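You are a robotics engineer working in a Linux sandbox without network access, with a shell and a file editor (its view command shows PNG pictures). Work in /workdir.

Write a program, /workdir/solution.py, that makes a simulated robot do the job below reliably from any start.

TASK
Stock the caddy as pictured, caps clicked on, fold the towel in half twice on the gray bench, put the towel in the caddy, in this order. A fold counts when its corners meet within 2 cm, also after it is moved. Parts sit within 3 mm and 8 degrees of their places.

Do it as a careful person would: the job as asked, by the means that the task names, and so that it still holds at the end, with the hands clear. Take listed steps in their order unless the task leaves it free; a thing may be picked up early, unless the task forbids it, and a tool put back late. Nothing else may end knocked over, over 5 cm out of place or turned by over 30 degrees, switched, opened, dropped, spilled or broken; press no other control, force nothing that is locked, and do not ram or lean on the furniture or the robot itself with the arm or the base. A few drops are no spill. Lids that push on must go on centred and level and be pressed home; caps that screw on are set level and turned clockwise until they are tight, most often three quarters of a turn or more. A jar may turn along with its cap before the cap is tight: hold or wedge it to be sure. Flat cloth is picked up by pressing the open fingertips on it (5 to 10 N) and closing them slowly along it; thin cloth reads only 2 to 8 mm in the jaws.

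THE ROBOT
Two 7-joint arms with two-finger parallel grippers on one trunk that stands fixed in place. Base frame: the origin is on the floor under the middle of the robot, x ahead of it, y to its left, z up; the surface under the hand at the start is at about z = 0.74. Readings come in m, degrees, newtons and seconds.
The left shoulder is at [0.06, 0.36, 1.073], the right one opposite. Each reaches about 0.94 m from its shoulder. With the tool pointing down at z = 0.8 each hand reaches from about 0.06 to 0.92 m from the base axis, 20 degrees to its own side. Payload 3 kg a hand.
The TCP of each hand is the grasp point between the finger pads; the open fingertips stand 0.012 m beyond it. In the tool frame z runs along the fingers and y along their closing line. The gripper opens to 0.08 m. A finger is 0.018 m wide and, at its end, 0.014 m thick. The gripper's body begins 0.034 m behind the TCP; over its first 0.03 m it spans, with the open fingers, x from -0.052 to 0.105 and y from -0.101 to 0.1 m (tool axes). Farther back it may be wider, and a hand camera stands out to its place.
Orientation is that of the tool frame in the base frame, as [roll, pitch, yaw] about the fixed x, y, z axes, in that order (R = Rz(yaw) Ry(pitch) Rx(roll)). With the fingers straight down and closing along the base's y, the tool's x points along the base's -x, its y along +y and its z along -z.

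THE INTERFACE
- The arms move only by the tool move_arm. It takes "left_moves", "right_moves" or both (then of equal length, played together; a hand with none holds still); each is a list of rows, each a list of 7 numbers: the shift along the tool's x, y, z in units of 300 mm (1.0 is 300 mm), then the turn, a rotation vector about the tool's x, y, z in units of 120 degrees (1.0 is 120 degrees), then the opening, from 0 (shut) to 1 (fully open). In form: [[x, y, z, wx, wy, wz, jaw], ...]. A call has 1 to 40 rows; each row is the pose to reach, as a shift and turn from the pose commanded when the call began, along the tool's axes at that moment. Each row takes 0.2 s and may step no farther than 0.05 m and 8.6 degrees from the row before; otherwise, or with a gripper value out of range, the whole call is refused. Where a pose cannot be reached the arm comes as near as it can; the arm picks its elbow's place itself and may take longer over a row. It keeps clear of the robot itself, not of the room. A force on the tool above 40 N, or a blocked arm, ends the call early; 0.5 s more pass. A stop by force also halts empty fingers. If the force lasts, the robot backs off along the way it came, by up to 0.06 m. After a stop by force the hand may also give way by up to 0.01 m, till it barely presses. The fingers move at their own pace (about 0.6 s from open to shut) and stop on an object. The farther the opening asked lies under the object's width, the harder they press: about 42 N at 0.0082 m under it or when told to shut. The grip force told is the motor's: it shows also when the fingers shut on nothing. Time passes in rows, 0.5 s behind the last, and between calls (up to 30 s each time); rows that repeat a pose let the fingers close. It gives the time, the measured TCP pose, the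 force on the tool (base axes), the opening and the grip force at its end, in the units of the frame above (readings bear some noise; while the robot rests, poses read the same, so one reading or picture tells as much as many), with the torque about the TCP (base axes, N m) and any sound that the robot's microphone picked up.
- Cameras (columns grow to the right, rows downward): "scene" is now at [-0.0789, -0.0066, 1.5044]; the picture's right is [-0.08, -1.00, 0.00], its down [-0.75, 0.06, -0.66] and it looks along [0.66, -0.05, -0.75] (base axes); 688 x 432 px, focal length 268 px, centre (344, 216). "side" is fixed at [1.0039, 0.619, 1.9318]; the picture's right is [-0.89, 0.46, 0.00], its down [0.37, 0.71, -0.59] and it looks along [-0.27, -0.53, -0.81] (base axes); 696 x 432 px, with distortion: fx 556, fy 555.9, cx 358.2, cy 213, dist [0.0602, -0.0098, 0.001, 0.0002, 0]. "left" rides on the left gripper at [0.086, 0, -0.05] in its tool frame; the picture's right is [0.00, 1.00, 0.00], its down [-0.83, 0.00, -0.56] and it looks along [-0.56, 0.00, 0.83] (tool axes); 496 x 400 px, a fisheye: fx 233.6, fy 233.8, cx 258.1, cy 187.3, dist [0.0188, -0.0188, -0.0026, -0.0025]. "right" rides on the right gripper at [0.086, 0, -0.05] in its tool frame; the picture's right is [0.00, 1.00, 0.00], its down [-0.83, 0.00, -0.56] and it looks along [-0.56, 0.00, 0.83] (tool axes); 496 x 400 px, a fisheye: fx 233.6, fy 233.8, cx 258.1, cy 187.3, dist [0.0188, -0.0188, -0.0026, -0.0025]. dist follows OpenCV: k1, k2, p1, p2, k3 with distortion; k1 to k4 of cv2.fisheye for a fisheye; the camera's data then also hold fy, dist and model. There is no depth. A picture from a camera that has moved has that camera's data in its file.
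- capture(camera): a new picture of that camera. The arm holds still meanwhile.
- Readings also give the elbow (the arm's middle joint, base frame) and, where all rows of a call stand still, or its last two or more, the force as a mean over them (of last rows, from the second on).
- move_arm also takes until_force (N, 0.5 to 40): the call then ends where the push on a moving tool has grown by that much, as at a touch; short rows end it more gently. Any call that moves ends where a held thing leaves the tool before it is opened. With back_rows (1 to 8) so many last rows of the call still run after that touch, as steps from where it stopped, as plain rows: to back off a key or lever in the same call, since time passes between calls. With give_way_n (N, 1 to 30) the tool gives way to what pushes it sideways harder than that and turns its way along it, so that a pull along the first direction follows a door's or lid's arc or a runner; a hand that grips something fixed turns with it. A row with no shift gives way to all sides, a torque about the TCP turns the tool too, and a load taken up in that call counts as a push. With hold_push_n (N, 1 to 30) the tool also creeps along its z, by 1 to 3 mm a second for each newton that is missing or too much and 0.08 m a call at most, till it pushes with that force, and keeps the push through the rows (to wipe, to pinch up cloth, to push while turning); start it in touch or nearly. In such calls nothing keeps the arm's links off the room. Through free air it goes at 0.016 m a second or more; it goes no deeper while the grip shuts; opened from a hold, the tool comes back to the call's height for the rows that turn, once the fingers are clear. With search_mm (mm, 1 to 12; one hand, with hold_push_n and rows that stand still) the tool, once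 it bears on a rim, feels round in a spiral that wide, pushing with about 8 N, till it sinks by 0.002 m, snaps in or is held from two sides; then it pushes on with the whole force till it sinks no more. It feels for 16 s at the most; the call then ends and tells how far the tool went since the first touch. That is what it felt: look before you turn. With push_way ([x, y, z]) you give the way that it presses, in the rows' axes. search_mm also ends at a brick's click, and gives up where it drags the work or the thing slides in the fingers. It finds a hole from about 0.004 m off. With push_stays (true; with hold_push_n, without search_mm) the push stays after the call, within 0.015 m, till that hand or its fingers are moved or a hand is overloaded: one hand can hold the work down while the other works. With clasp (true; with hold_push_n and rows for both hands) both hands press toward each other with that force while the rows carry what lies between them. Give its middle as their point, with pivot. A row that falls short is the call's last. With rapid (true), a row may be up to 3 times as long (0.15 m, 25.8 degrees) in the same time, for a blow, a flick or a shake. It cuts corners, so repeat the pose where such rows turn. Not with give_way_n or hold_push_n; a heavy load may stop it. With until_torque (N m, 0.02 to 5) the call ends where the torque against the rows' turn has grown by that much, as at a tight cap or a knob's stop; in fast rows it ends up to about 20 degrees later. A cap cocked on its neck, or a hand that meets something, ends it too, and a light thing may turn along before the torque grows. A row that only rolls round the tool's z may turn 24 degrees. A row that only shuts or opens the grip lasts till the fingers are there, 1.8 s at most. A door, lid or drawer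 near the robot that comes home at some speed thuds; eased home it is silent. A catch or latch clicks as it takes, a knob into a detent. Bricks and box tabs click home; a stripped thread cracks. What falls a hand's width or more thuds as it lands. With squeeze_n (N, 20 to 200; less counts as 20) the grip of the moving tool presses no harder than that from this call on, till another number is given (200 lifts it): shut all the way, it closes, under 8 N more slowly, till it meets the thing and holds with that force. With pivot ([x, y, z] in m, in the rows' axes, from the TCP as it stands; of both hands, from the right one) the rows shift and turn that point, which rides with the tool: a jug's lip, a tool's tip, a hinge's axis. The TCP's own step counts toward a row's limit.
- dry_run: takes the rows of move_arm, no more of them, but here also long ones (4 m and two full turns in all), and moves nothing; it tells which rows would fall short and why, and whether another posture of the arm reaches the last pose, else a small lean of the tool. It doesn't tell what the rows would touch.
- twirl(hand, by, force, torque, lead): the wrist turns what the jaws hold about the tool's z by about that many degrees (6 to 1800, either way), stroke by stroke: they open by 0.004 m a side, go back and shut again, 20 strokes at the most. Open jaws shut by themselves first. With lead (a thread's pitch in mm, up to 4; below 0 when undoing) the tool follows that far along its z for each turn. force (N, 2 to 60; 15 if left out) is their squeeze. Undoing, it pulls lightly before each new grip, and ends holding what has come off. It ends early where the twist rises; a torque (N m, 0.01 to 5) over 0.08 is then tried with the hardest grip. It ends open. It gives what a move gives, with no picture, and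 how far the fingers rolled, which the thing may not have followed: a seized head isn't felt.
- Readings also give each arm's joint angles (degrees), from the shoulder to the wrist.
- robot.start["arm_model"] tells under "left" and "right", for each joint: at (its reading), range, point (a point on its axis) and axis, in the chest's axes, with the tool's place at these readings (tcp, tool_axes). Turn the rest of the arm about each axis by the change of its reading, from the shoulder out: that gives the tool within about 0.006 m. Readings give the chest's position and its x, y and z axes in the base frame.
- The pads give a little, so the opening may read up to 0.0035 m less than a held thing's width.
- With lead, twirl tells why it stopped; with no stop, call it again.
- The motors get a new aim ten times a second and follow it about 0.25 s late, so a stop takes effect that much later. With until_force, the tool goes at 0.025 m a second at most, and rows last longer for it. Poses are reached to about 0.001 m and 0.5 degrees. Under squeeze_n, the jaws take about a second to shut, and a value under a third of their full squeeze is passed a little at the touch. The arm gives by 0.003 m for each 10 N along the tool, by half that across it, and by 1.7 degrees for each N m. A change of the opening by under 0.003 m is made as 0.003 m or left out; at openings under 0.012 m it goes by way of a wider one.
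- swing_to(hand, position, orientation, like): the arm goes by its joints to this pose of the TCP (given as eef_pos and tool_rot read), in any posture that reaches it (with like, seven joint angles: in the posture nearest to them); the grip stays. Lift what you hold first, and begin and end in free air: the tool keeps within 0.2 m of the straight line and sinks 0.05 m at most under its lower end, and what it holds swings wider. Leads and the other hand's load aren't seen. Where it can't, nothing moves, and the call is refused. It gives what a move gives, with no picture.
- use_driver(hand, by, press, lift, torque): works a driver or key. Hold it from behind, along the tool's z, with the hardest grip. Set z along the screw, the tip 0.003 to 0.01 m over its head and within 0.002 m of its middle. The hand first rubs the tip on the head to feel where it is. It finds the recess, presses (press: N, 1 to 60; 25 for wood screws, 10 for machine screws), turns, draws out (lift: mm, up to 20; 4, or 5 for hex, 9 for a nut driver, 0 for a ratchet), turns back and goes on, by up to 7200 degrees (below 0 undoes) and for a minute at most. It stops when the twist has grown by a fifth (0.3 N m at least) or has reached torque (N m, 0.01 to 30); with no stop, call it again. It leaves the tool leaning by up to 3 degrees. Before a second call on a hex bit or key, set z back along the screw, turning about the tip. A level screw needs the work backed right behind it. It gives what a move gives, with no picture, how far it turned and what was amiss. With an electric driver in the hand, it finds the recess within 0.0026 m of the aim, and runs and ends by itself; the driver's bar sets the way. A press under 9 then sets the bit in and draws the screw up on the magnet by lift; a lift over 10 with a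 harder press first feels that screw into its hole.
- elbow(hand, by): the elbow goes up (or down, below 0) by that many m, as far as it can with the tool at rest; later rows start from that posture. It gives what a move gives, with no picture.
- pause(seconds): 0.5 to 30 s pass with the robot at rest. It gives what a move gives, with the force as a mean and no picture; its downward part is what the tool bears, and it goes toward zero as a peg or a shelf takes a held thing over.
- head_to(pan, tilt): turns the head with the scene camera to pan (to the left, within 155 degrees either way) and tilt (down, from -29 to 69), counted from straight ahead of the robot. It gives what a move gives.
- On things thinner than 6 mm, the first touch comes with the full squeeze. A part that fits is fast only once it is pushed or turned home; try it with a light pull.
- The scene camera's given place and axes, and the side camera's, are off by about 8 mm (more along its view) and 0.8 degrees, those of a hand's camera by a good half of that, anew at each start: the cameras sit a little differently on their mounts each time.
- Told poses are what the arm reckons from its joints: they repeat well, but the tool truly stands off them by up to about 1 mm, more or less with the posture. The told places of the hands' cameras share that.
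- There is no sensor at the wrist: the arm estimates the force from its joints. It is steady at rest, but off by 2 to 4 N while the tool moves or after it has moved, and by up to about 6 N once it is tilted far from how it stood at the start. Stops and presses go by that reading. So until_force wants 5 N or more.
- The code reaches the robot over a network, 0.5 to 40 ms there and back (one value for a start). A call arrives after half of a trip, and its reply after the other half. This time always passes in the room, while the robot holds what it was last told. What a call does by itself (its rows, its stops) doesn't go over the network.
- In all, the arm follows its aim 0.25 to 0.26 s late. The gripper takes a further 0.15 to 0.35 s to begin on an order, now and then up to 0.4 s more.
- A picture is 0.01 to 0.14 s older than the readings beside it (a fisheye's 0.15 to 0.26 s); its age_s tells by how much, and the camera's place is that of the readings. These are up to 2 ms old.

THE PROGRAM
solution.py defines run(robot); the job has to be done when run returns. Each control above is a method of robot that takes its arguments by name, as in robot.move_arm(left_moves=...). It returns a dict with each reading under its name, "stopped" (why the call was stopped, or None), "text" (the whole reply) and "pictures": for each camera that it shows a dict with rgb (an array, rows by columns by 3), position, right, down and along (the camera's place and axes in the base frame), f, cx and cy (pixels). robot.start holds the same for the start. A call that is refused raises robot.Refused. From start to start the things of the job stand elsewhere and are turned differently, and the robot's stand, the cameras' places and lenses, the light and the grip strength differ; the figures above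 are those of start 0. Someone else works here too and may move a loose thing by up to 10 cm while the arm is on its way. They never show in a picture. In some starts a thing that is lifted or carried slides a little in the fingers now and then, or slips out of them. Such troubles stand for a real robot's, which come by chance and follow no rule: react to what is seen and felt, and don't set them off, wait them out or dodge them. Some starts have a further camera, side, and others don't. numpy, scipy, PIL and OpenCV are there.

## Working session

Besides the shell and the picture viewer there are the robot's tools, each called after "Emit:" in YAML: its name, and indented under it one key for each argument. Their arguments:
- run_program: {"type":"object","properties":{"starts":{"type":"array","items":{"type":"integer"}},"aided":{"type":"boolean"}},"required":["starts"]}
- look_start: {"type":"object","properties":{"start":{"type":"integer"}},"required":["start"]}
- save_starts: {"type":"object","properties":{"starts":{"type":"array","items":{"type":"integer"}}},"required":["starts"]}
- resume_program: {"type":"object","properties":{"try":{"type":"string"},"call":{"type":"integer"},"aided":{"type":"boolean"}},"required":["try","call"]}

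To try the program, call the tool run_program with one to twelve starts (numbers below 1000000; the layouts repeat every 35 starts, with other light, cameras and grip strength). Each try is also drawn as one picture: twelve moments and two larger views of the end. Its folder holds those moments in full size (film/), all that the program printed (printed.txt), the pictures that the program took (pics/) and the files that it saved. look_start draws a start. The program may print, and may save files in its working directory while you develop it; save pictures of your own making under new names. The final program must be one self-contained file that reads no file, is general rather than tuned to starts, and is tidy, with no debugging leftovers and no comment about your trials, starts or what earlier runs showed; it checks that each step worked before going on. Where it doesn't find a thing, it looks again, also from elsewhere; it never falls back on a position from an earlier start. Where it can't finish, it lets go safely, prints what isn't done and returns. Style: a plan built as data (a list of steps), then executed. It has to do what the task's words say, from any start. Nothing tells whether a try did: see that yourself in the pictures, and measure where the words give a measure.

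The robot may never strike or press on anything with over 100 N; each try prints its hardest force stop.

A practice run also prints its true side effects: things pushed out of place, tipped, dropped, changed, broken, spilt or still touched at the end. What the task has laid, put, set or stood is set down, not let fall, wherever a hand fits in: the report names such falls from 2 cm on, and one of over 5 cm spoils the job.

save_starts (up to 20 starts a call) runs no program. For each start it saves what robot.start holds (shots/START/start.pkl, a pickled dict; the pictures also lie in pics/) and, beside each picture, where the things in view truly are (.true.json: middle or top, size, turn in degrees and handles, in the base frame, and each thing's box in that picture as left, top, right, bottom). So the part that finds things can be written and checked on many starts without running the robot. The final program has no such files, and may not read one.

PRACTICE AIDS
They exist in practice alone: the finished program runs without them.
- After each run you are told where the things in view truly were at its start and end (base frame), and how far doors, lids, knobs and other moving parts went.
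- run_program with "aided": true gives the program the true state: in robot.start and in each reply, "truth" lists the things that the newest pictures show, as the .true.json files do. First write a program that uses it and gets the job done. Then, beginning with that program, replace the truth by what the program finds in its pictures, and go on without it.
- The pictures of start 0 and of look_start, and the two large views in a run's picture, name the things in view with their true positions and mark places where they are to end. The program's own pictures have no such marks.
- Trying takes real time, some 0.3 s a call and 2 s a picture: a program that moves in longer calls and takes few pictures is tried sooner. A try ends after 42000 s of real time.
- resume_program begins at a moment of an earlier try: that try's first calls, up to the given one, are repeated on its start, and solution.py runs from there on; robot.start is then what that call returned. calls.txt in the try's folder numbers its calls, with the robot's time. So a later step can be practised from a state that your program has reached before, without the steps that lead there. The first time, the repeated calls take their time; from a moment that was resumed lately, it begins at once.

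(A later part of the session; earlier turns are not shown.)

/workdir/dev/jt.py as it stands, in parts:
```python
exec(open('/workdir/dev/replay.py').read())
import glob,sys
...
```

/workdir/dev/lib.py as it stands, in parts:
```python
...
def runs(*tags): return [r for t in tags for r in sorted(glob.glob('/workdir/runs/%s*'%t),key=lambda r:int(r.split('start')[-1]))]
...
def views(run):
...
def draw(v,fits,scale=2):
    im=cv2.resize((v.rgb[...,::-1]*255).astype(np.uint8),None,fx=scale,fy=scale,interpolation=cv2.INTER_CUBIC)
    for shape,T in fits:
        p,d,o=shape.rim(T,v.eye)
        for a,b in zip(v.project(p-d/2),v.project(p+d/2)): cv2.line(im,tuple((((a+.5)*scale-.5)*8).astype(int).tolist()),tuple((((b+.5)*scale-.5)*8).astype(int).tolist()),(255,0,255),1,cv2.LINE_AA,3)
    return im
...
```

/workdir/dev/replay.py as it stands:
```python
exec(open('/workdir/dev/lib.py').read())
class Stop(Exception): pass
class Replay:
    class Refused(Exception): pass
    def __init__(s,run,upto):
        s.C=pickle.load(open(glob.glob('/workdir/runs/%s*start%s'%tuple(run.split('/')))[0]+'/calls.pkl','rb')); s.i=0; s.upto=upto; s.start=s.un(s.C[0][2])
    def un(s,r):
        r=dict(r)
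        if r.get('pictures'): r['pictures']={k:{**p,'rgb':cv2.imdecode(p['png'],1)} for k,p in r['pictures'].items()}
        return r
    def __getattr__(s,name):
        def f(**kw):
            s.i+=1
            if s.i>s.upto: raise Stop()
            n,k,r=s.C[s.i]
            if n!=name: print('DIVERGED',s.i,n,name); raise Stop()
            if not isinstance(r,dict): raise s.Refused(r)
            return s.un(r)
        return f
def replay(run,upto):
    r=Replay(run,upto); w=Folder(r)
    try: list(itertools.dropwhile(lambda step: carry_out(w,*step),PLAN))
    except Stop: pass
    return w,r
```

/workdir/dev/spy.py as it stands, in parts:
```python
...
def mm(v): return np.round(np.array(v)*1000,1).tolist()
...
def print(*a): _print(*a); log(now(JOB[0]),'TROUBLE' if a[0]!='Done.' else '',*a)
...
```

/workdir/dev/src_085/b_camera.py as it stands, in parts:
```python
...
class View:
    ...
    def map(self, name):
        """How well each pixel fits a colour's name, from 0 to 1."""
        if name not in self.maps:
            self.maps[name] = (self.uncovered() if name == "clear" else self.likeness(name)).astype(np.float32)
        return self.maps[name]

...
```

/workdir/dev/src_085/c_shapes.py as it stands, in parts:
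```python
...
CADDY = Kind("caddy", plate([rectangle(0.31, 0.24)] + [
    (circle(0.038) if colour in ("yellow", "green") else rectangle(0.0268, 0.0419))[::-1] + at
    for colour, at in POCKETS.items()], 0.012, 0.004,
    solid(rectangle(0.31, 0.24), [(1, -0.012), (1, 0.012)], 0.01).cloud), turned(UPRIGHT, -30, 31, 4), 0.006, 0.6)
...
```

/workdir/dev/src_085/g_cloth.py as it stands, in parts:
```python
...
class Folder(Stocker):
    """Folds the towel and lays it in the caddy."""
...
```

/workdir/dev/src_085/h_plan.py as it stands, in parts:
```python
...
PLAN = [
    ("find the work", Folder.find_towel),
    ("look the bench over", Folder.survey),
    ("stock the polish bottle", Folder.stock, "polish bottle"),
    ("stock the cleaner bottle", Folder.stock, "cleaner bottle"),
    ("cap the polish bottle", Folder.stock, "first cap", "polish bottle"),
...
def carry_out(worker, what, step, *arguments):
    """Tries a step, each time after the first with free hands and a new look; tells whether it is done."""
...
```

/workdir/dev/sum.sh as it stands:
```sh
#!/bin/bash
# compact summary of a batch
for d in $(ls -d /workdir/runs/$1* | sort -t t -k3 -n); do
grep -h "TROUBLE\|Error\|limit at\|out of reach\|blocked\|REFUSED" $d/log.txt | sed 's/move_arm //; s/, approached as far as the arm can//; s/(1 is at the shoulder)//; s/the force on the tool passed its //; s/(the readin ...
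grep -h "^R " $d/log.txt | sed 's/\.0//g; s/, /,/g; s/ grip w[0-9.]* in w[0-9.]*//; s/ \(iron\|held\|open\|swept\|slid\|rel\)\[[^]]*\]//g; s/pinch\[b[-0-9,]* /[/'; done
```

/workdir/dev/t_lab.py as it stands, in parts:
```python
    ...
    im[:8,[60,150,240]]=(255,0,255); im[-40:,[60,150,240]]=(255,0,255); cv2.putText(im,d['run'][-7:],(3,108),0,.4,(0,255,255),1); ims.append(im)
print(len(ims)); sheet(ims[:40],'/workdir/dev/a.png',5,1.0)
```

```bash
cd /workdir && dev/sum.sh 085 8; grep -h "^END" runs/085*/log.txt | tr '\n' ';'; echo; grep -h -c elbow runs/085*/calls.txt | tr '\n' ' '; echo; grep -n "PROBES" runs/085*/log.txt | cut -c6-120
```

```text
R 1196 strip[-20,120]@-5 f1[-9,3 -11,5] [w10.5,4.1] creep-5 mid[b-6,2 w9.9,3.6] flap[-11,10 -17,5 -10,6 z12,4 M19] END[-1,2 -11,-0 -10,-0 z13,4 M14]
R 1202 strip[-30,100]@-5 f1[-9,-0 -11,5] [w3,3.6] creep-4 mid[b-3,0 w3,3.6] flap[-11,11 -15,11 -11,5 z11,2 M19] END[-5,5 -13,6 -10,-1 z12,3 M15]
R 1203 strip[-20,100]@-5 f1[-9,-1 -9,-0] [w3.6,3.1] creep-3 mid[b-3,2 w3.4,3.1] flap[-8,2 -10,-10 -8,1 z12,4 M15] END[6,-4 1,-14 -3,-2 z12,3 M14]
#206 t366 TROUBLE cap the polish bottle: the first cap is not in the grip
R 1208 strip[0,80]@5 f1[-9,-2 -10,1] [w10.9,5.1] creep-5 mid[b-3,3 w9.9,3.8] flap[-2,8 -11,3 -11,1 z10,4 M14] END[12,1 3,-5 -4,-1 z10,4 M18]
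#186 t315 TROUBLE cap the cleaner bottle: the second cap is not in the grip
  #243 t405 heard: snap | stopped in row 8 (right hand): limit at 47 N 
#258 t435 TROUBLE stock the red block: the red block is not in the grip
R 1211 strip[-40,20]@10 f1[-9,0 -11,3] [w8.3,4] creep-6 mid[b-5,2 w3,3.6] flap[-10,7 -17,5 -10,4 z11,3 M18] END[2,3 -11,0 -7,-3 z12,3 M16]
R 1214 strip[-10,120]@0 f1[-8,3 -11,5] [w11.2,3.7] creep-2 mid[b-3,3 w11.2,3.7] flap[-1,9 -10,7 -10,5 z10,4 M14] END[7,8 -7,3 -7,-1 z11,4 M19]
#270 t435 TROUBLE stock the blue block: the blue block does not go in
R 1215 strip[-60,100]@15 f1[-9,2 -10,4] [w4.8,3.6] creep-5 mid[b-5,4 w4.8,3.6] flap[-5,3 -15,-5 -10,4 z14,6 M17] END[0,0 -11,-9 -9,-1 z14,5 M17]
#182 t311 TROUBLE stock the blue block: something is in the way to the blue block
R 1216 strip[-20,120]@-5 f1[-11,-1 -10,4] [w4.3,3.7] creep-4 mid[b-3,2 w3.9,3.6] flap[-6,8 -11,0 -11,3 z12,3 M16] END[4,-5 -1,-12 -2,-4 z13,3 M14]
#50 t80 TROUBLE stock the polish bottle: the polish bottle is not in the grip
#264 t457 TROUBLE stock the red block: the red block is not in the grip
R 1217 strip[-20,120]@-5 f1[-10,-0 -11,3] [w9.2,4.3] creep-6 mid[b-6,2 w8.8,3.7] flap[-8,1 -15,-1 -11,3 z12,5 M16] END[4,-2 -3,-6 -3,-2 z12,5 M13]
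R 1218 strip[-10,60]@5 f1[-8,3 -11,6] [w6.1,7.1] creep4 mid[b-1,6 w4.6,4] flap[-1,10 -9,9 -4,9 z12,5 M16] END[5,4 -9,-1 -3,4 z13,7 M16]
R 1219 strip[-60,20]@20 f1[-9,3 -10,5] [w6.3,8.4] creep-6 mid[b-6,3 w4.6,7.8] flap[-1,10 -7,15 -9,5 z12,11 M20] END[6,2 -4,6 -7,-2 z14,10 M19]
R 1220 strip[-70,0]@15 f1[-8,3 -7,4] [w6.1,4.6] creep-8 mid[b-7,3 w4.9,3.8] flap[-2,6 -13,5 -8,5 z13,3 M15] END[7,-8 -6,-11 -5,-1 z15,3 M20]
END calls 394 cpu 53 MB 324;END calls 400 cpu 45 MB 325;END calls 379 cpu 48 MB 322;END calls 496 cpu 74 MB 325;END calls 484 cpu 65 MB 324;END calls 366 cpu 47 MB 329;END calls 470 cpu 53 MB 327;END calls 393 cpu 52 MB 324;END calls 493 cpu 70 MB 322;END calls 350 cpu 50 MB 325;END calls 422 cpu 50 MB 323;END calls 371 cpu 45 MB 325;
0 0 0 0 0 0 0 0 0 0 0 0 
085_start1196/log.txt:76:#247 t434 PROBES 3 push 0 True high -1.0
085_start1203/log.txt:53:#173 t296 PROBES 3 push 0 True high 2.5
085_start1203/log.txt:74:#226 t392 PROBES 7 push 0 True high -2.6
085_start1208/log.txt:93:#345 t601 PROBES 3 push 0 True high -0.9
085_start1211/log.txt:80:#329 t550 PROBES 1 push 1 True high 6.3
085_start1211/log.txt:93:#353 t588 PROBES 3 push 0 True high -0.7
085_start1214/log.txt:78:#239 t407 PROBES 3 push 0 True high 0.0
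085_start1215/log.txt:66:#211 t363 PROBES 3 push 0 True high -1.1
085_start1215/log.txt:85:#248 t413 PROBES 9 push 0 False high 34.4
085_start1215/log.txt:97:#270 t435 PROBES 9 push 0 False high 35.2
085_start1217/log.txt:85:#343 t588 PROBES 3 push 0 True high 0.4
085_start1218/log.txt:75:#221 t387 PROBES 3 push 0 True high 0.3
085_start1219/log.txt:81:#276 t463 PROBES 3 push 0 True high 0.6
```

```bash
cd /workdir && sed -n 68,112p runs/085_start1215/log.txt | cut -c1-220; echo; sed -n 60,76p runs/085_start1203/log.txt | cut -c1-200; echo; sed -n 60,82p runs/085_start1211/log.txt | cut -c1-200
```

```text
    #216 follow_caddy q0.91 d[-0.1,-0.9,0.2] 0.3° caddy e[0.4,-1.5,1.4] t0/0
    #216 check_seat q0.62 d[-0.8,1.4,-0.0] 0.2° red block e[-0.1,0.3,0.8] t0/0
#216 t368 PLAN blue block right LAST lean 0>0 goal tilt 0 open 22 at [0.0, 0.0, 14.0]
    #219 pick q0.95 d[0.6,-0.1,0.0] 0.1° blue block e[-0.1,0.8,-0.5] t0/0
    #226 grip g-0.03 d[-2.0,-0.1,-1.3] 0.6° guess e[-0.5,-0.4,-0.9] t0/0 w 0.024
    #226 follow_caddy q0.73 d[-0.9,-4.4,0.2] 0.7° caddy e[-0.5,-5.8,1.6] t1/0
    #229 grip g-0.03 d[-2.1,-0.1,-0.9] 1.2° guess e[0.5,0.1,-0.1] t1/1 w 0.024
    #229 insert q0.71 d[0.7,-4.2,-0.0] 0.6° caddy e[0.2,-10.0,1.6] t1/0
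  #231 t394 move_arm stopped in row 4 (right hand): TOUCH; 
  #233 t396 move_arm stopped in row 3 (right hand): TOUCH; 
  #235 t399 move_arm stopped in row 3 (right hand): TOUCH; 
  #237 t401 move_arm stopped in row 3 (right hand): TOUCH; 
  #239 t403 move_arm stopped in row 4 (right hand): TOUCH; 
  #241 t405 move_arm stopped in row 3 (right hand): TOUCH; 
  #243 t407 move_arm stopped in row 3 (right hand): TOUCH; 
  #245 t409 move_arm stopped in row 3 (right hand): TOUCH; 
  #247 t411 move_arm stopped in row 4 (right hand): TOUCH; 
#248 t413 PROBES 9 push 0 False high 34.4
    #251 grip g0.28 d[-1.9,0.1,-1.1] 0.7° guess e[0.2,-0.2,-0.7] t2/1 w 0.024
    #251 insert q0.71 d[-0.6,0.4,-0.0] 0.4° caddy e[-0.4,-9.6,1.6] t1/0
  #253 t417 move_arm stopped in row 3 (right hand): TOUCH; 
  #255 t419 move_arm stopped in row 3 (right hand): TOUCH; 
  #257 t421 move_arm stopped in row 3 (right hand): TOUCH; 
  #259 t423 move_arm stopped in row 3 (right hand): TOUCH; 
  #261 t425 move_arm stopped in row 3 (right hand): TOUCH; 
  #263 t427 move_arm stopped in row 3 (right hand): TOUCH; 
  #265 t429 move_arm stopped in row 3 (right hand): TOUCH; 
  #267 t431 move_arm stopped in row 3 (right hand): TOUCH; 
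  #269 t433 move_arm stopped in row 3 (right hand): TOUCH; 
#270 t435 PROBES 9 push 0 False high 35.2
#270 t435 TROUBLE stock the blue block: the blue block does not go in
  #273 t446 move_arm stopped in row 5 (right hand): TOUCH; 
#275 t448   let go
#306 t485 SURVEY polish bottle e[-0.8,0.3,2.5] t0/0 y0±0 | cleaner bottle e[-0.8,0.8,2.3] t0/0 y1±0 | first cap e[-1.1,0.8,1.7] t0/0 | second cap e[-0.3,0.2,1.5] t0/0 | red block e[0.3,-0.1,1.5] t0/0 | blue block e[-1.0,
#306 t485 PLAN blue block right LAST lean 0>0 goal tilt 0 open 22 at [0.0, 0.0, 14.0]
    #312 pick q0.95 d[1.1,-0.3,0.0] 0.3° blue block e[0.1,0.3,-0.5] t0/0
    #319 grip g-0.08 d[-1.8,0.1,-0.9] 0.4° guess e[-0.1,-0.8,-0.5] t0/0 w 0.024
    #319 follow_caddy q0.90 d[0.7,-0.6,-0.3] 0.1° caddy e[0.5,-0.6,1.6] t0/0
    #322 grip g-0.06 d[-2.1,0.0,-1.1] 0.6° guess e[0.4,-0.3,-0.1] t0/0 w 0.024
    #322 insert q0.66 d[0.1,0.1,0.1] 0.1° caddy e[0.6,-0.5,1.7] t0/0
  #324 t522 move_arm stopped in row 12 (right hand): TOUCH; 
#326 t524   let go
    #329 follow_caddy q0.88 d[0.0,-0.9,-0.0] 0.2° caddy e[0.6,-1.4,1.7] t0/0
    #329 check_seat q0.64 d[-0.2,0.5,0.0] 0.0° blue block e[-0.2,-0.4,1.3] t0/0
#335 t537   towel [338.9, 341.3, 339.9, 340.4] misfit 11 dir -2 0,1 -2,1 -0,-2 1,-0

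#199 t350   around red block e[-0.1,-0.5,-2.4] t0/180 ±0
#199 t350 PLAN red block right LAST lean 10>10 goal tilt 0 open 22 at [-0.5, 0.0, 23.0]
    #202 pick q0.75 d[-1.5,0.1,0.1] 0.2° red block e[-1.6,-0.4,-2.2] t0/180
    #209 grip g-0.03 d[-1.1,-0.3,-1.0] 4.9° guess e[-0.4,0.5,-2.3] t0/179 w 0.0241
    #209 follow_caddy q0.89 d[-0.6,0.3,-0.2] 0.4° caddy e[-1.0,-1.4,0.9] t0/0
    #212 grip g-0.03 d[-1.2,0.0,-1.4] 3.7° guess e[-0.6,0.6,-2.6] t1/179 w 0.0241
    #212 insert q0.68 d[-0.1,-1.2,0.4] 0.3° caddy e[-1.0,-2.6,1.3] t1/0
  #214 t376 move_arm stopped in row 5 (right hand): TOUCH; 
  #216 t379 move_arm stopped in row 5 (right hand): TOUCH; 
  #218 t381 move_arm stopped in row 5 (right hand): TOUCH; 
  #220 t384 move_arm stopped in row 5 (right hand): TOUCH; 
  #222 t386 move_arm stopped in row 4 (right hand): TOUCH; 
  #224 t388 move_arm stopped in row 5 (right hand): TOUCH; 
  #226 t392 move_arm stopped in row 13 (right hand): TOUCH; 
#226 t392 PROBES 7 push 0 True high -2.6
#228 t395   let go
    #231 follow_caddy q0.90 d[0.1,2.0,-0.2] 0.2° caddy e[-0.9,-0.7,1.0] t0/0

  #242 t403 move_arm stopped in row 9 (right hand): TOUCH; 
  #243 t405 move_arm heard: snap | stopped in row 8 (right hand): the force on the tool passed its limit at 47 N (the readings are from after the stop)
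#245 t407   let go
#245 t407 PLAN red block left set_down lean 20>70 goal tilt 0 open 20 at [-0.0, -6.6, 14.4]
    #251 pick q0.92 d[1.3,1.2,-0.0] 0.3° red block e[0.8,0.7,0.3] t90/90
  #256 t434 move_arm heard: thud | stopped in row 25 (left hand): the held thing left the tool
#258 t435 TROUBLE stock the red block: the red block is not in the grip
#289 t471 SURVEY polish bottle e[-0.4,1.8,1.6] t0/0 y2±0 | cleaner bottle e[-0.3,0.3,1.6] t0/0 y-1±0 | first cap e[-1.0,1.7,0.9] t0/0 | second cap e[-0.2,1.1,0.9] t0/0 | red block e[-0.9,0.0,-0.4] t90
#289 t471 PLAN red block left set_down lean 45>45 goal tilt 0 open 19 at [0.0, 4.9, 16.9]
    #293 pick q0.94 d[0.4,-0.3,0.0] 0.4° red block e[-0.5,-0.2,-0.4] t90/90
    #300 grip g-0.01 d[-1.9,-0.4,0.1] 4.9° guess e[-0.7,-1.0,0.9] t0/0 w 0.0386
#304 t504   let go
#310 t514   around red block e[-0.5,-0.1,-0.9] t0/0 ±0
#310 t514 PLAN red block right LAST lean 10>10 goal tilt 0 open 22 at [-0.5, 0.0, 23.0]
    #316 pick q0.92 d[0.4,0.8,0.1] 1.2° red block e[-0.1,0.7,-0.7] t0/0
    #323 grip g0.01 d[-1.3,0.2,-1.0] 1.2° guess e[-0.1,0.9,-0.7] t0/0 w 0.0241
    #323 follow_caddy q0.92 d[0.2,-0.9,-0.3] 0.1° caddy e[-0.4,-0.5,1.3] t0/0
    #326 grip g0.00 d[-0.8,0.1,-0.8] 1.5° guess e[0.4,1.0,-1.0] t0/0 w 0.0241
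    #326 insert q0.91 d[0.5,0.6,0.1] 0.2° caddy e[0.1,0.1,1.4] t0/0
  #328 t548 move_arm stopped in row 9 (right hand): TOUCH; 
#329 t550 PROBES 1 push 1 True high 6.3
#331 t553   let go
    #334 follow_caddy q0.91 d[-0.1,-0.4,-0.2] 0.2° caddy e[-0.0,-0.2,1.1] t0/0
```

```bash
cd /workdir && grep -n "def in_fingers" -A48 src/c_shapes.py; grep -n "^POCKET\|^BAY\|^BLOCK\|^CADDY" -A3 src/c_shapes.py | head -50
```

```text
189:def in_fingers(shape, view, guess):
190-    """The place of a held thing that may have slid between the pads, and how much better than the guess it fits."""
191-    grip = inverse(view.tool)
192-    points, pieces, outs = shape.rim(guess, view.eye)
193-    pairs = np.array([apply(grip, points + side * 0.0006 * outs) for side in (-1, 1)])
194-    slides = np.mgrid[-0.014:0.0141:0.001, 0:1, -0.008:0.0181:0.001].reshape(3, -1).T
195-    swings = np.arange(-30, 31, 2.5)
196-    shade, scores = view.map("shade"), []
197-    for swing in swings:
198-        pixels = view.project(apply(view.tool, (pairs @ turn(Y, swing).T)[:, None] + slides[:, None]))
199-        weights = lookup(view.map("clear"), pixels[1]) * norm(pieces) / norm(pieces).sum()
200-        found = np.sum(ramp(norm(lookup(shade, pixels[0]) - lookup(shade, pixels[1])), 0.02, 0.12) * weights, 1)
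201-        scores.append(found / (weights.sum(1) + 0.1) - 4 * norm(slides) - abs(swing) / 400)
202-    swing, slide = np.unravel_index(np.argmax(scores), np.shape(scores))
203-    place = view.tool @ pose(slides[slide], turn(Y, swings[swing])) @ grip @ guess
204-    slack = (0.001, 0.0003, 0.001, 0.5, 1.5, 0.5)
205-    (place, share), (_, kept) = (refine(shape, None, [view], start, slack, view.tool[:3, :3], (3, 2))
206-                                 for start in (place, guess))
207-    return place, share - max(kept, 0.35)
208-
209-
210-def blobs(colour, views, low, high, size, count=4):
211-    """Places between two corners where the views agree on a patch of the colour of about that size."""
212-    grid = np.mgrid[low[0]:high[0]:0.004, low[1]:high[1]:0.004, 0:1].reshape(3, -1).T
213-    shape = (len(np.arange(low[0], high[0], 0.004)), -1)
214-    votes = []
215-    for z in BENCH + np.array([0.01, 0.022] if colour == "black" else [0.015, 0.04, 0.07]):
216-        clear = np.array([v.sample("clear", grid + z * Z) for v in views])
217-        seen = np.array([v.sample(colour, grid + z * Z) for v in views]) * clear
218-        vote = (seen.sum(0) / (clear.sum(0) + 0.7)).reshape(shape) ** 2
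219-        votes.append(ndimage.gaussian_filter(vote, size / 0.016) - ndimage.gaussian_filter(vote, size / 0.006))
220-    votes = np.max(votes, 0)
221-    peaks = np.flatnonzero((votes == ndimage.maximum_filter(votes, 9)) & (votes > 0.01))
222-    return grid[peaks[np.argsort(-votes.flat[peaks])][:count]]
223-
224-
225-def hollow_end_down(place, views):
226-    """The cap's place with its z toward the closed end, and how plainly the views show which end that is."""
227-    ring = np.insert(circle(2, 16), 2, 0, 1)
228-    evidence = 0.0
229-    for view, end in itertools.product(views, (-1, 1)):
230-        facing = end * place[:3, 2] @ unit(view.eye - place[:3, 3])
231-        inner = apply(place, np.vstack([ring * r for r in (0.003, 0.0055, 0.0075)]) + end * 0.008 * Z)
232-        outer = apply(place, ring * 0.0112 + end * 0.008 * Z)
233-        shown = min(view.sample("clear", outer).min(), 1 - max(view.sample(c, inner).mean() for c in COLOURS) * 4)
234-        share = np.percentile(view.sample("light", inner), 12) / (np.percentile(view.sample("light", outer), 35) + 0.01)
235-        evidence += end * ramp(facing, 0.2, 0.5) * max(shown, 0) * np.clip((share - 0.75) / 0.15, -1, 1)
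236-    return (place if evidence >= 0 else place @ spun(X, 180)), abs(evidence)
237-
90:POCKETS = {"yellow": (-0.1225, 0.0885), "green": (-0.1225, 0.03), "red": (-0.1225, -0.03), "blue": (-0.1225, -0.0885)}
91:POCKET_DEPTH = 0.018
92:BAY, BAY_SIZE = np.array([0.029, 0.0, -0.006]), np.array([0.236, 0.224])
93-
94-BOTTLE = Kind("bottle", solid(circle(0.036), [(0.95, -0.0435), (1, -0.0425), (1, 0.0225), (0.5, 0.0325), (0.5, 0.0435)],
95-                              0.005), [UPRIGHT] + turned(turn(Y, 90), 0, 360, 15), 0.004, 0.33)
96:BLOCK = Kind("block", solid(rectangle(0.0396, 0.0246), [(1, -0.0298), (1, 0.0298)], 0.004),
97-             [r for rot in (UPRIGHT, turn(X, 90), turn(Y, 90)) for r in turned(rot, 0, 180, 15)], 0.004, 0.55)
98-CAP = Kind("cap", solid(circle(0.026, 24), [(1, -0.008), (1, 0.008)], 0.004).hollowed(0.0185, -0.008),
99-           [UPRIGHT] + turned(turn(Y, 90), 0, 180, 20) + turned(turn(Y, 35), 0, 360, 40), 0.003, 0.55)
--
110:CADDY = Kind("caddy", plate([rectangle(0.31, 0.24)] + [
111-    (circle(0.038) if colour in ("yellow", "green") else rectangle(0.0268, 0.0419))[::-1] + at
112-    for colour, at in POCKETS.items()], 0.012, 0.004,
113-    solid(rectangle(0.31, 0.24), [(1, -0.012), (1, 0.012)], 0.01).cloud), turned(UPRIGHT, -30, 31, 4), 0.006, 0.6)
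```

```bash
cd /workdir && sed -n 1,188p src/c_shapes.py
```

```text
# ---------------------------------------------------------------- shapes

def subdivided(line, step):
    line = np.asarray(line, float)
    return np.vstack([np.linspace(a, b, int(np.ceil(norm(b - a) / step)), endpoint=False)
                      for a, b in zip(line, line[1:])] + [line[-1]])


def circle(diameter, sides=32):
    return np.array([heading(a)[:2] for a in np.linspace(0, 360, sides + 1)]) * diameter / 2


def rectangle(x, y):
    return np.array([(1, -1), (1, 1), (-1, 1), (-1, -1), (1, -1)]) * [x / 2, y / 2]


class Shape:
    """Short pieces of edge, each with the normals of the faces that meet there, and a cloud of surface points."""

    def __init__(self, starts, ends, first, second, outward, cloud):
        self.middles, self.pieces = (starts + ends) / 2, ends - starts
        self.first, self.second, self.outward, self.cloud = first, second, outward, cloud
        self.creases = np.zeros(len(starts), bool)

    def hollowed(self, diameter, z):
        """Adds the mouth of a hollow in the lower end, and makes the sharp edges count within the outline, too."""
        ring = np.insert(circle(diameter, 24), 2, z, 1)
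        middles, below = (ring[1:] + ring[:-1]) / 2, np.tile(-Z, (24, 1))
        self.creases = np.r_[np.sum(self.first * self.second, 1) < 0.5, np.ones(24, bool)]
        self.middles, self.pieces = np.vstack([self.middles, middles]), np.vstack([self.pieces, np.diff(ring, axis=0)])
        self.first, self.second = np.vstack([self.first, below]), np.vstack([self.second, below])
        self.outward = np.vstack([self.outward, middles * (1, 1, 0)])
        return self

    def rim(self, place, eye, creases=True):
        """Middles, pieces and outward directions of the edges that show from the eye."""
        sight = unit(apply(inverse(place), eye) - self.middles)
        first, second = np.sum(self.first * sight, 1), np.sum(self.second * sight, 1)
        on = (first * second < 0) | (self.creases & creases & (np.minimum(first, second) > 0.15))
        out = unit(np.cross(self.pieces[on], sight[on]))
        out *= np.sign(np.sum(out * self.outward[on], 1))[:, None]
        return apply(place, self.middles[on]), self.pieces[on] @ place[:3, :3].T, out @ place[:3, :3].T


def solid(section, profile, step):
    """A closed section, scaled along z by a profile of (scale, z) from the bottom to the top."""
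    size = norm(section).max()
    profile = subdivided(np.array([(0, profile[0][1]), *profile, (0, profile[-1][1])]) * [size, 1], step)
    section = subdivided(section, step)[:-1] / size
    grid = np.concatenate(np.broadcast_arrays(profile[:, None, :1] * section, profile[:, None, 1:]), 2)[..., :3]
    beside = np.roll(grid, -1, 1)
    faces = unit(np.cross(beside[1:] - grid[:-1], grid[1:] - beside[:-1]))
    starts, ends, first, second = (np.vstack([a.reshape(-1, 3), b.reshape(-1, 3)]) for a, b in (
        (beside[1:-1], grid[:-1]), (grid[1:-1], grid[1:]), (faces[:-1], np.roll(faces, 1, 1)), (faces[1:], faces)))
    convex = np.sum(np.cross(first, second) * unit(ends - starts), 1) > 0.01
    points = grid.reshape(-1, 3)
    cloud = points[np.unique(np.round(points / step), axis=0, return_index=True)[1]]
    return Shape(*(a[convex] for a in (starts, ends, first, second, first + second)), cloud)


def plate(loops, z, step, cloud):
    """The edges of a level face; it lies to the left of each loop."""
    lines = [np.insert(subdivided(loop, step), 2, z, 1) for loop in loops]
    starts, ends = np.vstack([line[:-1] for line in lines]), np.vstack([line[1:] for line in lines])
    up = np.tile(Z, (len(starts), 1))
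    return Shape(starts, ends, up, -up, np.cross(ends - starts, Z), cloud)


def turned(rot, first, last, step):
    return [turn(Z, yaw) @ rot for yaw in np.arange(first, last, step)]


@dataclasses.dataclass(eq=False)
class Kind:
    """A sort of thing: its shape about its middle, how it can rest, the search's step and the fit that counts."""
    name: str
    shape: Shape
    rests: list
    step: float
    sure: float

    def lift(self, rot):
        return -(self.shape.cloud @ rot[2]).min()


UPRIGHT = np.eye(3)
BOARD_TOP = BENCH + 0.012
POCKETS = {"yellow": (-0.1225, 0.0885), "green": (-0.1225, 0.03), "red": (-0.1225, -0.03), "blue": (-0.1225, -0.0885)}
POCKET_DEPTH = 0.018
BAY, BAY_SIZE = np.array([0.029, 0.0, -0.006]), np.array([0.236, 0.224])

BOTTLE = Kind("bottle", solid(circle(0.036), [(0.95, -0.0435), (1, -0.0425), (1, 0.0225), (0.5, 0.0325), (0.5, 0.0435)],
                              0.005), [UPRIGHT] + turned(turn(Y, 90), 0, 360, 15), 0.004, 0.33)
BLOCK = Kind("block", solid(rectangle(0.0396, 0.0246), [(1, -0.0298), (1, 0.0298)], 0.004),
             [r for rot in (UPRIGHT, turn(X, 90), turn(Y, 90)) for r in turned(rot, 0, 180, 15)], 0.004, 0.55)
CAP = Kind("cap", solid(circle(0.026, 24), [(1, -0.008), (1, 0.008)], 0.004).hollowed(0.0185, -0.008),
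           [UPRIGHT] + turned(turn(Y, 90), 0, 180, 20) + turned(turn(Y, 35), 0, 360, 40), 0.003, 0.55)
BOARD = Kind("board", plate([rectangle(0.24, 0.16)], 0.006, 0.01,
                            solid(rectangle(0.24, 0.16), [(1, -0.006), (1, 0.006)], 0.006).cloud),
             turned(UPRIGHT, -90, 90, 6), 0.01, 0.45)
TUB = Kind("tub", solid(rectangle(0.218, 0.138), [(0.93, -0.03), (1, 0.03)], 0.01),
           turned(UPRIGHT, -90, 90, 10), 0.012, 0.35)
TOWEL = Kind("towel", plate([rectangle(0.342, 0.342)], 0.001, 0.01,
                            solid(rectangle(0.342, 0.342), [(1, -0.001), (1, 0.001)], 0.03).cloud),
             turned(UPRIGHT, -44, 45, 4), 0.01, 0.25)
LEAFLET = Kind("leaflet", plate([rectangle(0.282, 0.42)], 0, 0.01, np.insert(rectangle(0.282, 0.42), 2, 0, 1)),
               turned(turn(Y, -70), -24, 25, 3), 0.008, 0.5)
CADDY = Kind("caddy", plate([rectangle(0.31, 0.24)] + [
    (circle(0.038) if colour in ("yellow", "green") else rectangle(0.0268, 0.0419))[::-1] + at
    for colour, at in POCKETS.items()], 0.012, 0.004,
    solid(rectangle(0.31, 0.24), [(1, -0.012), (1, 0.012)], 0.01).cloud), turned(UPRIGHT, -30, 31, 4), 0.006, 0.6)


# ---------------------------------------------------------------- fitting shapes to pictures

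def refine(shape, colour, views, guess, slack, axes=UPRIGHT, reaches=(5, 3, 2)):
    """The place that lays the shape's outline on the colour's edges, and the share of the outline that fits.

    slack tells how far the guess may be off along (m) and about (degrees) the given axes."""
    prior = np.kron(np.eye(2), axes.T) / (np.array(slack) * np.repeat([1, np.pi / 180], 3))[:, None]
    place = guess
    for reach in reaches:
        rows, offsets, sures, lengths = [], [], [], []
        for view in views:
            points, pieces, outs = shape.rim(place, view.eye)
            pixels = view.project(points)
            along, across = view.project(points + pieces) - pixels, view.project(points + 0.001 * outs) - pixels
            normals = unit(along[:, ::-1] * [-1, 1] + 1e-9)
            gain = np.sum(normals * across, 1)[:, None]
            normals *= np.sign(gain)
            offset, sure = view.edges(colour, pixels, normals, reach)
            rows.append(np.hstack([outs, np.cross(points - place[:3, 3], outs)]) * abs(gain) / 0.001)
            offsets.append(offset)
            sures.append(sure)
            lengths.append(norm(along) * (lookup(view.map("clear"), pixels + 2 * normals) > 0.9))
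        rows, offsets, sures, lengths = map(np.concatenate, (rows, offsets, sures, lengths))
        moved = np.r_[place[:3, 3] - guess[:3, 3], Rotation.from_matrix(place[:3, :3] @ guess[:3, :3].T).as_rotvec()]
        change = np.zeros(6)
        for scale in (0.6 * reach, 0.4 * reach, 0.25 * reach, 0.25 * reach):
            weighted = rows.T * (lengths * sures / (1 + ((offsets - rows @ change) / scale) ** 2))
            change = np.linalg.solve(weighted @ rows + prior.T @ prior, weighted @ offsets - prior.T @ prior @ moved)
        place = pose(place[:3, 3] + change[:3], Rotation.from_rotvec(change[3:]).as_matrix() @ place[:3, :3])
    fitting = sures * ramp(abs(offsets - rows @ change), 1.5, 0.5)
    return place, fitting @ lengths / (lengths.sum() + 10)


def contrast(shape, colour, views, place, shifts, width):
    """For each shift of the place: how much more of the colour lies just inside the outline than outside.

    With no colour: how much of the shape's edges shows at all."""
    total, count = 0, 1e-9
    for view in views:
        points, pieces, outs = shape.rim(place, view.eye, creases=not colour)
        sparse = slice(None, None, len(points) // 60 + 1)
        points, lengths, outs = points[sparse] + shifts[:, None], norm(pieces[sparse]), outs[sparse] * width
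        inner, outer = view.project(points - outs), view.project(points + outs)
        clear = lookup(view.map("clear"), outer) * lengths / lengths.sum()
        step = lookup(view.map(colour or "shade"), inner) - lookup(view.map(colour or "shade"), outer)
        total = total + np.sum((step if colour else ramp(norm(step), 0.02, 0.16)) * clear, 1)
        count = count + clear.sum(1)
    return total / (count + 0.5)


def hunt(kind, colour, views, near, span, heights=(0,)):
    """The best fit of a thing that rests within the span of a place, at one of these heights over the bench."""
    def best_shift(place, colour, step, span):
        line = np.arange(-span, span + 1e-6, step)
        shifts = np.array(list(itertools.product(line, line, heights)))
        scores = contrast(kind.shape, colour, views, place, shifts, 0.75 * step)
        return scores.max(), shifted(place, shifts[scores.argmax()])

    loose = kind in (BOTTLE, BLOCK, CAP)
    guesses = [best_shift(pose(at_height(near, BENCH + kind.lift(rot)), rot), None if kind is CADDY else colour,
                          kind.step, span) for rot in kind.rests]
    slack = (0.01, 0.01, 0.002, 6, 6, 20) if loose else (0.02, 0.02, 1e-4, 0.05, 0.05, 10)
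    reaches = (5, 3, 2, 2) if loose else (9, 5, 3, 2)
    if kind is CAP:
        reaches = (3, 2, 2)
        guesses = [best_shift(pose(at_height(guess[:3, 3], BENCH + CAP.lift(guess[:3, :3])),
                                   guess[:3, :3] @ turn(X, flip)), None, 0.0015, 0.006)
                   for _, guess in guesses for flip in (0, 180)]
    guesses.sort(key=lambda guess: -guess[0])
    fits = [refine(kind.shape, colour, views, guess, slack, reaches=reaches) for _, guess in guesses[:4]]
    return max(fits, key=lambda fit: fit[1] - 0.05 * (kind is CAP and abs(wrap(tilt_of(fit[0]), 90)) > 12))
```

```bash
cd /workdir && cat > /tmp/v.py <<'P'
exec(open('/workdir/dev/replay.py').read())
ims=[]
_r=refine; L=[]
def refine(shape,colour,views,guess,slack,*a,**k):
    P,q=_r(shape,colour,views,guess,slack,*a,**k)
    if shape is CADDY.shape and len(views)==1: L.append((views[0],guess,P,q))
    return P,q
w,r=replay('085/1215',230)
for v,g,P,q in L[-2:]:
    ims.append(draw(v,[(CADDY.shape,P)],2)[:,:]); print(q,mm(P[:3,3]-g[:3,3]))
cv2.imwrite('/workdir/dev/a.png',np.hstack(ims))
P
python /tmp/v.py
```

```text
0.7284371046757678 [-0.9, -4.4, 0.2]
0.7052131277473456 [0.7, -4.2, -0.0]
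```

View /workdir/dev/a.png

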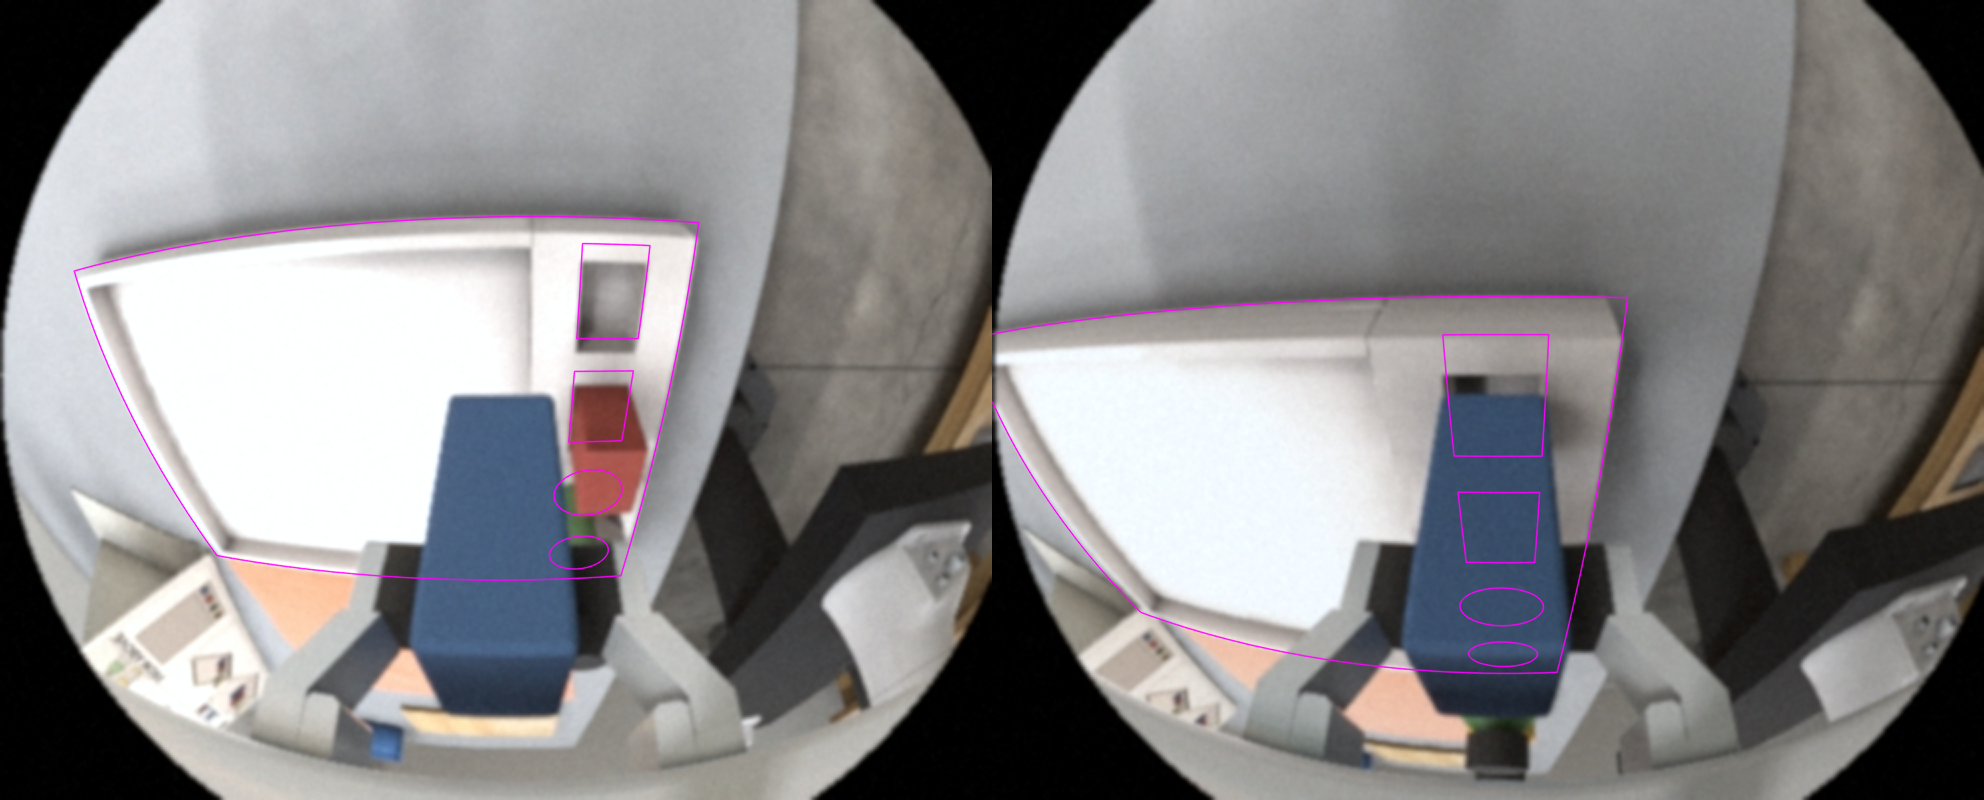

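```bash
cd /workdir && cat > dev/mk_caddy.py <<'P'
exec(open('/workdir/dev/replay.py').read())
from multiprocessing import Pool
_r=refine; L=[]; RB=[]
def refine(shape,colour,views,guess,slack,*a,**k):
    P,q=_r(shape,colour,views,guess,slack,*a,**k)
    who=sys._getframe(1).f_code.co_name
    if shape is CADDY.shape and who in('follow_caddy','insert'):
        r=RB[-1]; T=[t for n,kw,x in r.C[:r.i+1] if isinstance(x,dict) for t in x.get('truth') or [] if t['name']=='caddy' and 'centre' in t]
        v=copy.copy(views[0]); v.map('white'); v.map('clear'); d=dict(v.__dict__)
        d['rgb']=(d['rgb']*255).round().astype(np.uint8); d['maps']={k:m for k,m in d['maps'].items() if k in('white','clear')}
        L.append(dict(no=r.i,who=who,up=sys._getframe(2).f_code.co_name,v=d,guess=guess,slack=slack,k=k,P=P,q=q,t=T[-1]))
    return P,q
def one(run):
    L.clear(); r=Replay(run,10**6); RB.append(r); w=Folder(r)
    try: list(itertools.dropwhile(lambda step: carry_out(w,*step),PLAN[:8]))
    except Stop: pass
    for c in L: c['run']=run
    return list(L)
rs=[r.split('/')[-1].replace('_start','/') for r in runs('076','077','085')]
with Pool(2) as p: out=sum(p.map(one,rs,1),[])
pickle.dump(out,open('/workdir/dev/caddy.pkl','wb')); print(len(out))
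P
time python dev/mk_caddy.py 2>&1 | tail -12; ls -la dev/caddy.pkl; grep -n "def edges" -A32 src/b_camera.py; grep -n '"white"' -B2 -A6 src/b_camera.py | head -50
```

```text
stock the polish bottle: the polish bottle is not in the grip
cap the cleaner bottle: the second cap is not in the grip
stock the cleaner bottle: the cleaner bottle is not in the grip
cap the polish bottle: the first cap is not in the grip
stock the blue block: something is in the way to the blue block
cap the cleaner bottle: the second cap is not in the grip
cap the cleaner bottle: the second cap is not in the grip
stock the red block: the red block is not in the grip
stock the blue block: the blue block does not go in
stock the polish bottle: the polish bottle is not in the grip
stock the red block: the red block is not in the grip
322
-rw-r--r-- 1 agent agent 703112353 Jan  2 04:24 dev/caddy.pkl
125:    def edges(self, colour, pixels, normals, reach, covered=False):
126-        """How far out along each normal the colour ends (with None, any colour), and how sure that is."""
127-        steps = np.arange(-reach - 2, reach + 2.01, 0.5)
128-        lines = pixels[:, None] + normals[:, None] * steps[:, None]
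129-        rgb = lookup(self.rgb, lines)
130-        jump = norm(rgb[:, 6:-2] - rgb[:, 2:-6])
131-        fall = np.ones_like(jump)
132-        if colour:
133-            own = lookup(self.map(colour), lines)
134-            fall = np.clip(own[:, :-8] - own[:, 8:], GLOSS.get(colour, 0), 1)
135-        if not covered:
136-            clear = lookup(self.map("clear"), lines) > 0.9
137-            fall = fall * clear[:, :-8] * clear[:, 8:]
138-        steps = steps[4:-4]
139-        best = np.argmax(np.sqrt(jump) * fall * (1 - 0.4 * (steps / reach) ** 2), 1)
140-        each = np.arange(len(pixels))
141-        near = abs(steps - steps[best, None]) <= 1.5
142-        peak = (jump * near).max(1, keepdims=True)
143-        share = np.maximum(jump - 0.7 * peak, 0) * near + 1e-9 * near
144-        return share @ steps / share.sum(1), ramp(peak[:, 0], 0.02, 0.08) * ramp(fall[each, best], 0.05, 0.4)
145-
146-    def outline(self, colour, least=400):
147-        """Pixels and outward normals along the free rim of the colour's largest patch."""
148-        mask = cv2.morphologyEx((self.map(colour) > 0.5).astype(np.uint8), cv2.MORPH_OPEN, np.ones((3, 3), np.uint8))
149-        rims = [r for r in cv2.findContours(mask, cv2.RETR_EXTERNAL, cv2.CHAIN_APPROX_NONE)[0]
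150-                if cv2.contourArea(r) > least]
151-        if not rims:
152-            return np.zeros((0, 2)), np.zeros((0, 2))
153-        rim = ndimage.gaussian_filter1d(max(rims, key=cv2.contourArea)[:, 0].astype(float), 2, 0, mode="wrap")
154-        along = unit(np.roll(rim, -2, 0) - np.roll(rim, 2, 0) + 1e-9)
155-        normals = along[:, ::-1] * [-1, 1]
156-        offset, sure = self.edges(colour, rim, normals, 3)
157-        free = (sure > 0.5) & (lookup(self.map("clear"), rim + 5 * normals) > 0.9)
94-        if name == "pale":
95-            return self.rgb[..., 2] + 0.05
96:        if name in ("black", "white"):
97-            around = cv2.morphologyEx(cv2.blur(value, (3, 3)), cv2.MORPH_CLOSE, np.ones((61, 61), np.uint8))
98-            share = value / (cv2.blur(around, (15, 15)) + 0.01)
99:            if name == "white":
100-                return ramp(share, 0.6, 1.0) * ramp(saturation, 0.3, 0.2)
101-            return ramp(share, 0.85, 0.45) * ramp(saturation * (value + 0.1), 0.17, 0.11)
102-        first, last, low, high = COLOURS[name]
103-        off = abs(wrap(hue - (first + last) / 2)) - (last - first) / 2
104-        return (ramp(off, 2, -2) * ramp(saturation, low - 0.06, low + 0.06) * ramp(saturation, high + 0.05, high - 0.05)
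105-                * ramp(value, 0.06, 0.14))
real	6m51.391s
user	13m21.721s
sys	0m5.264s
```

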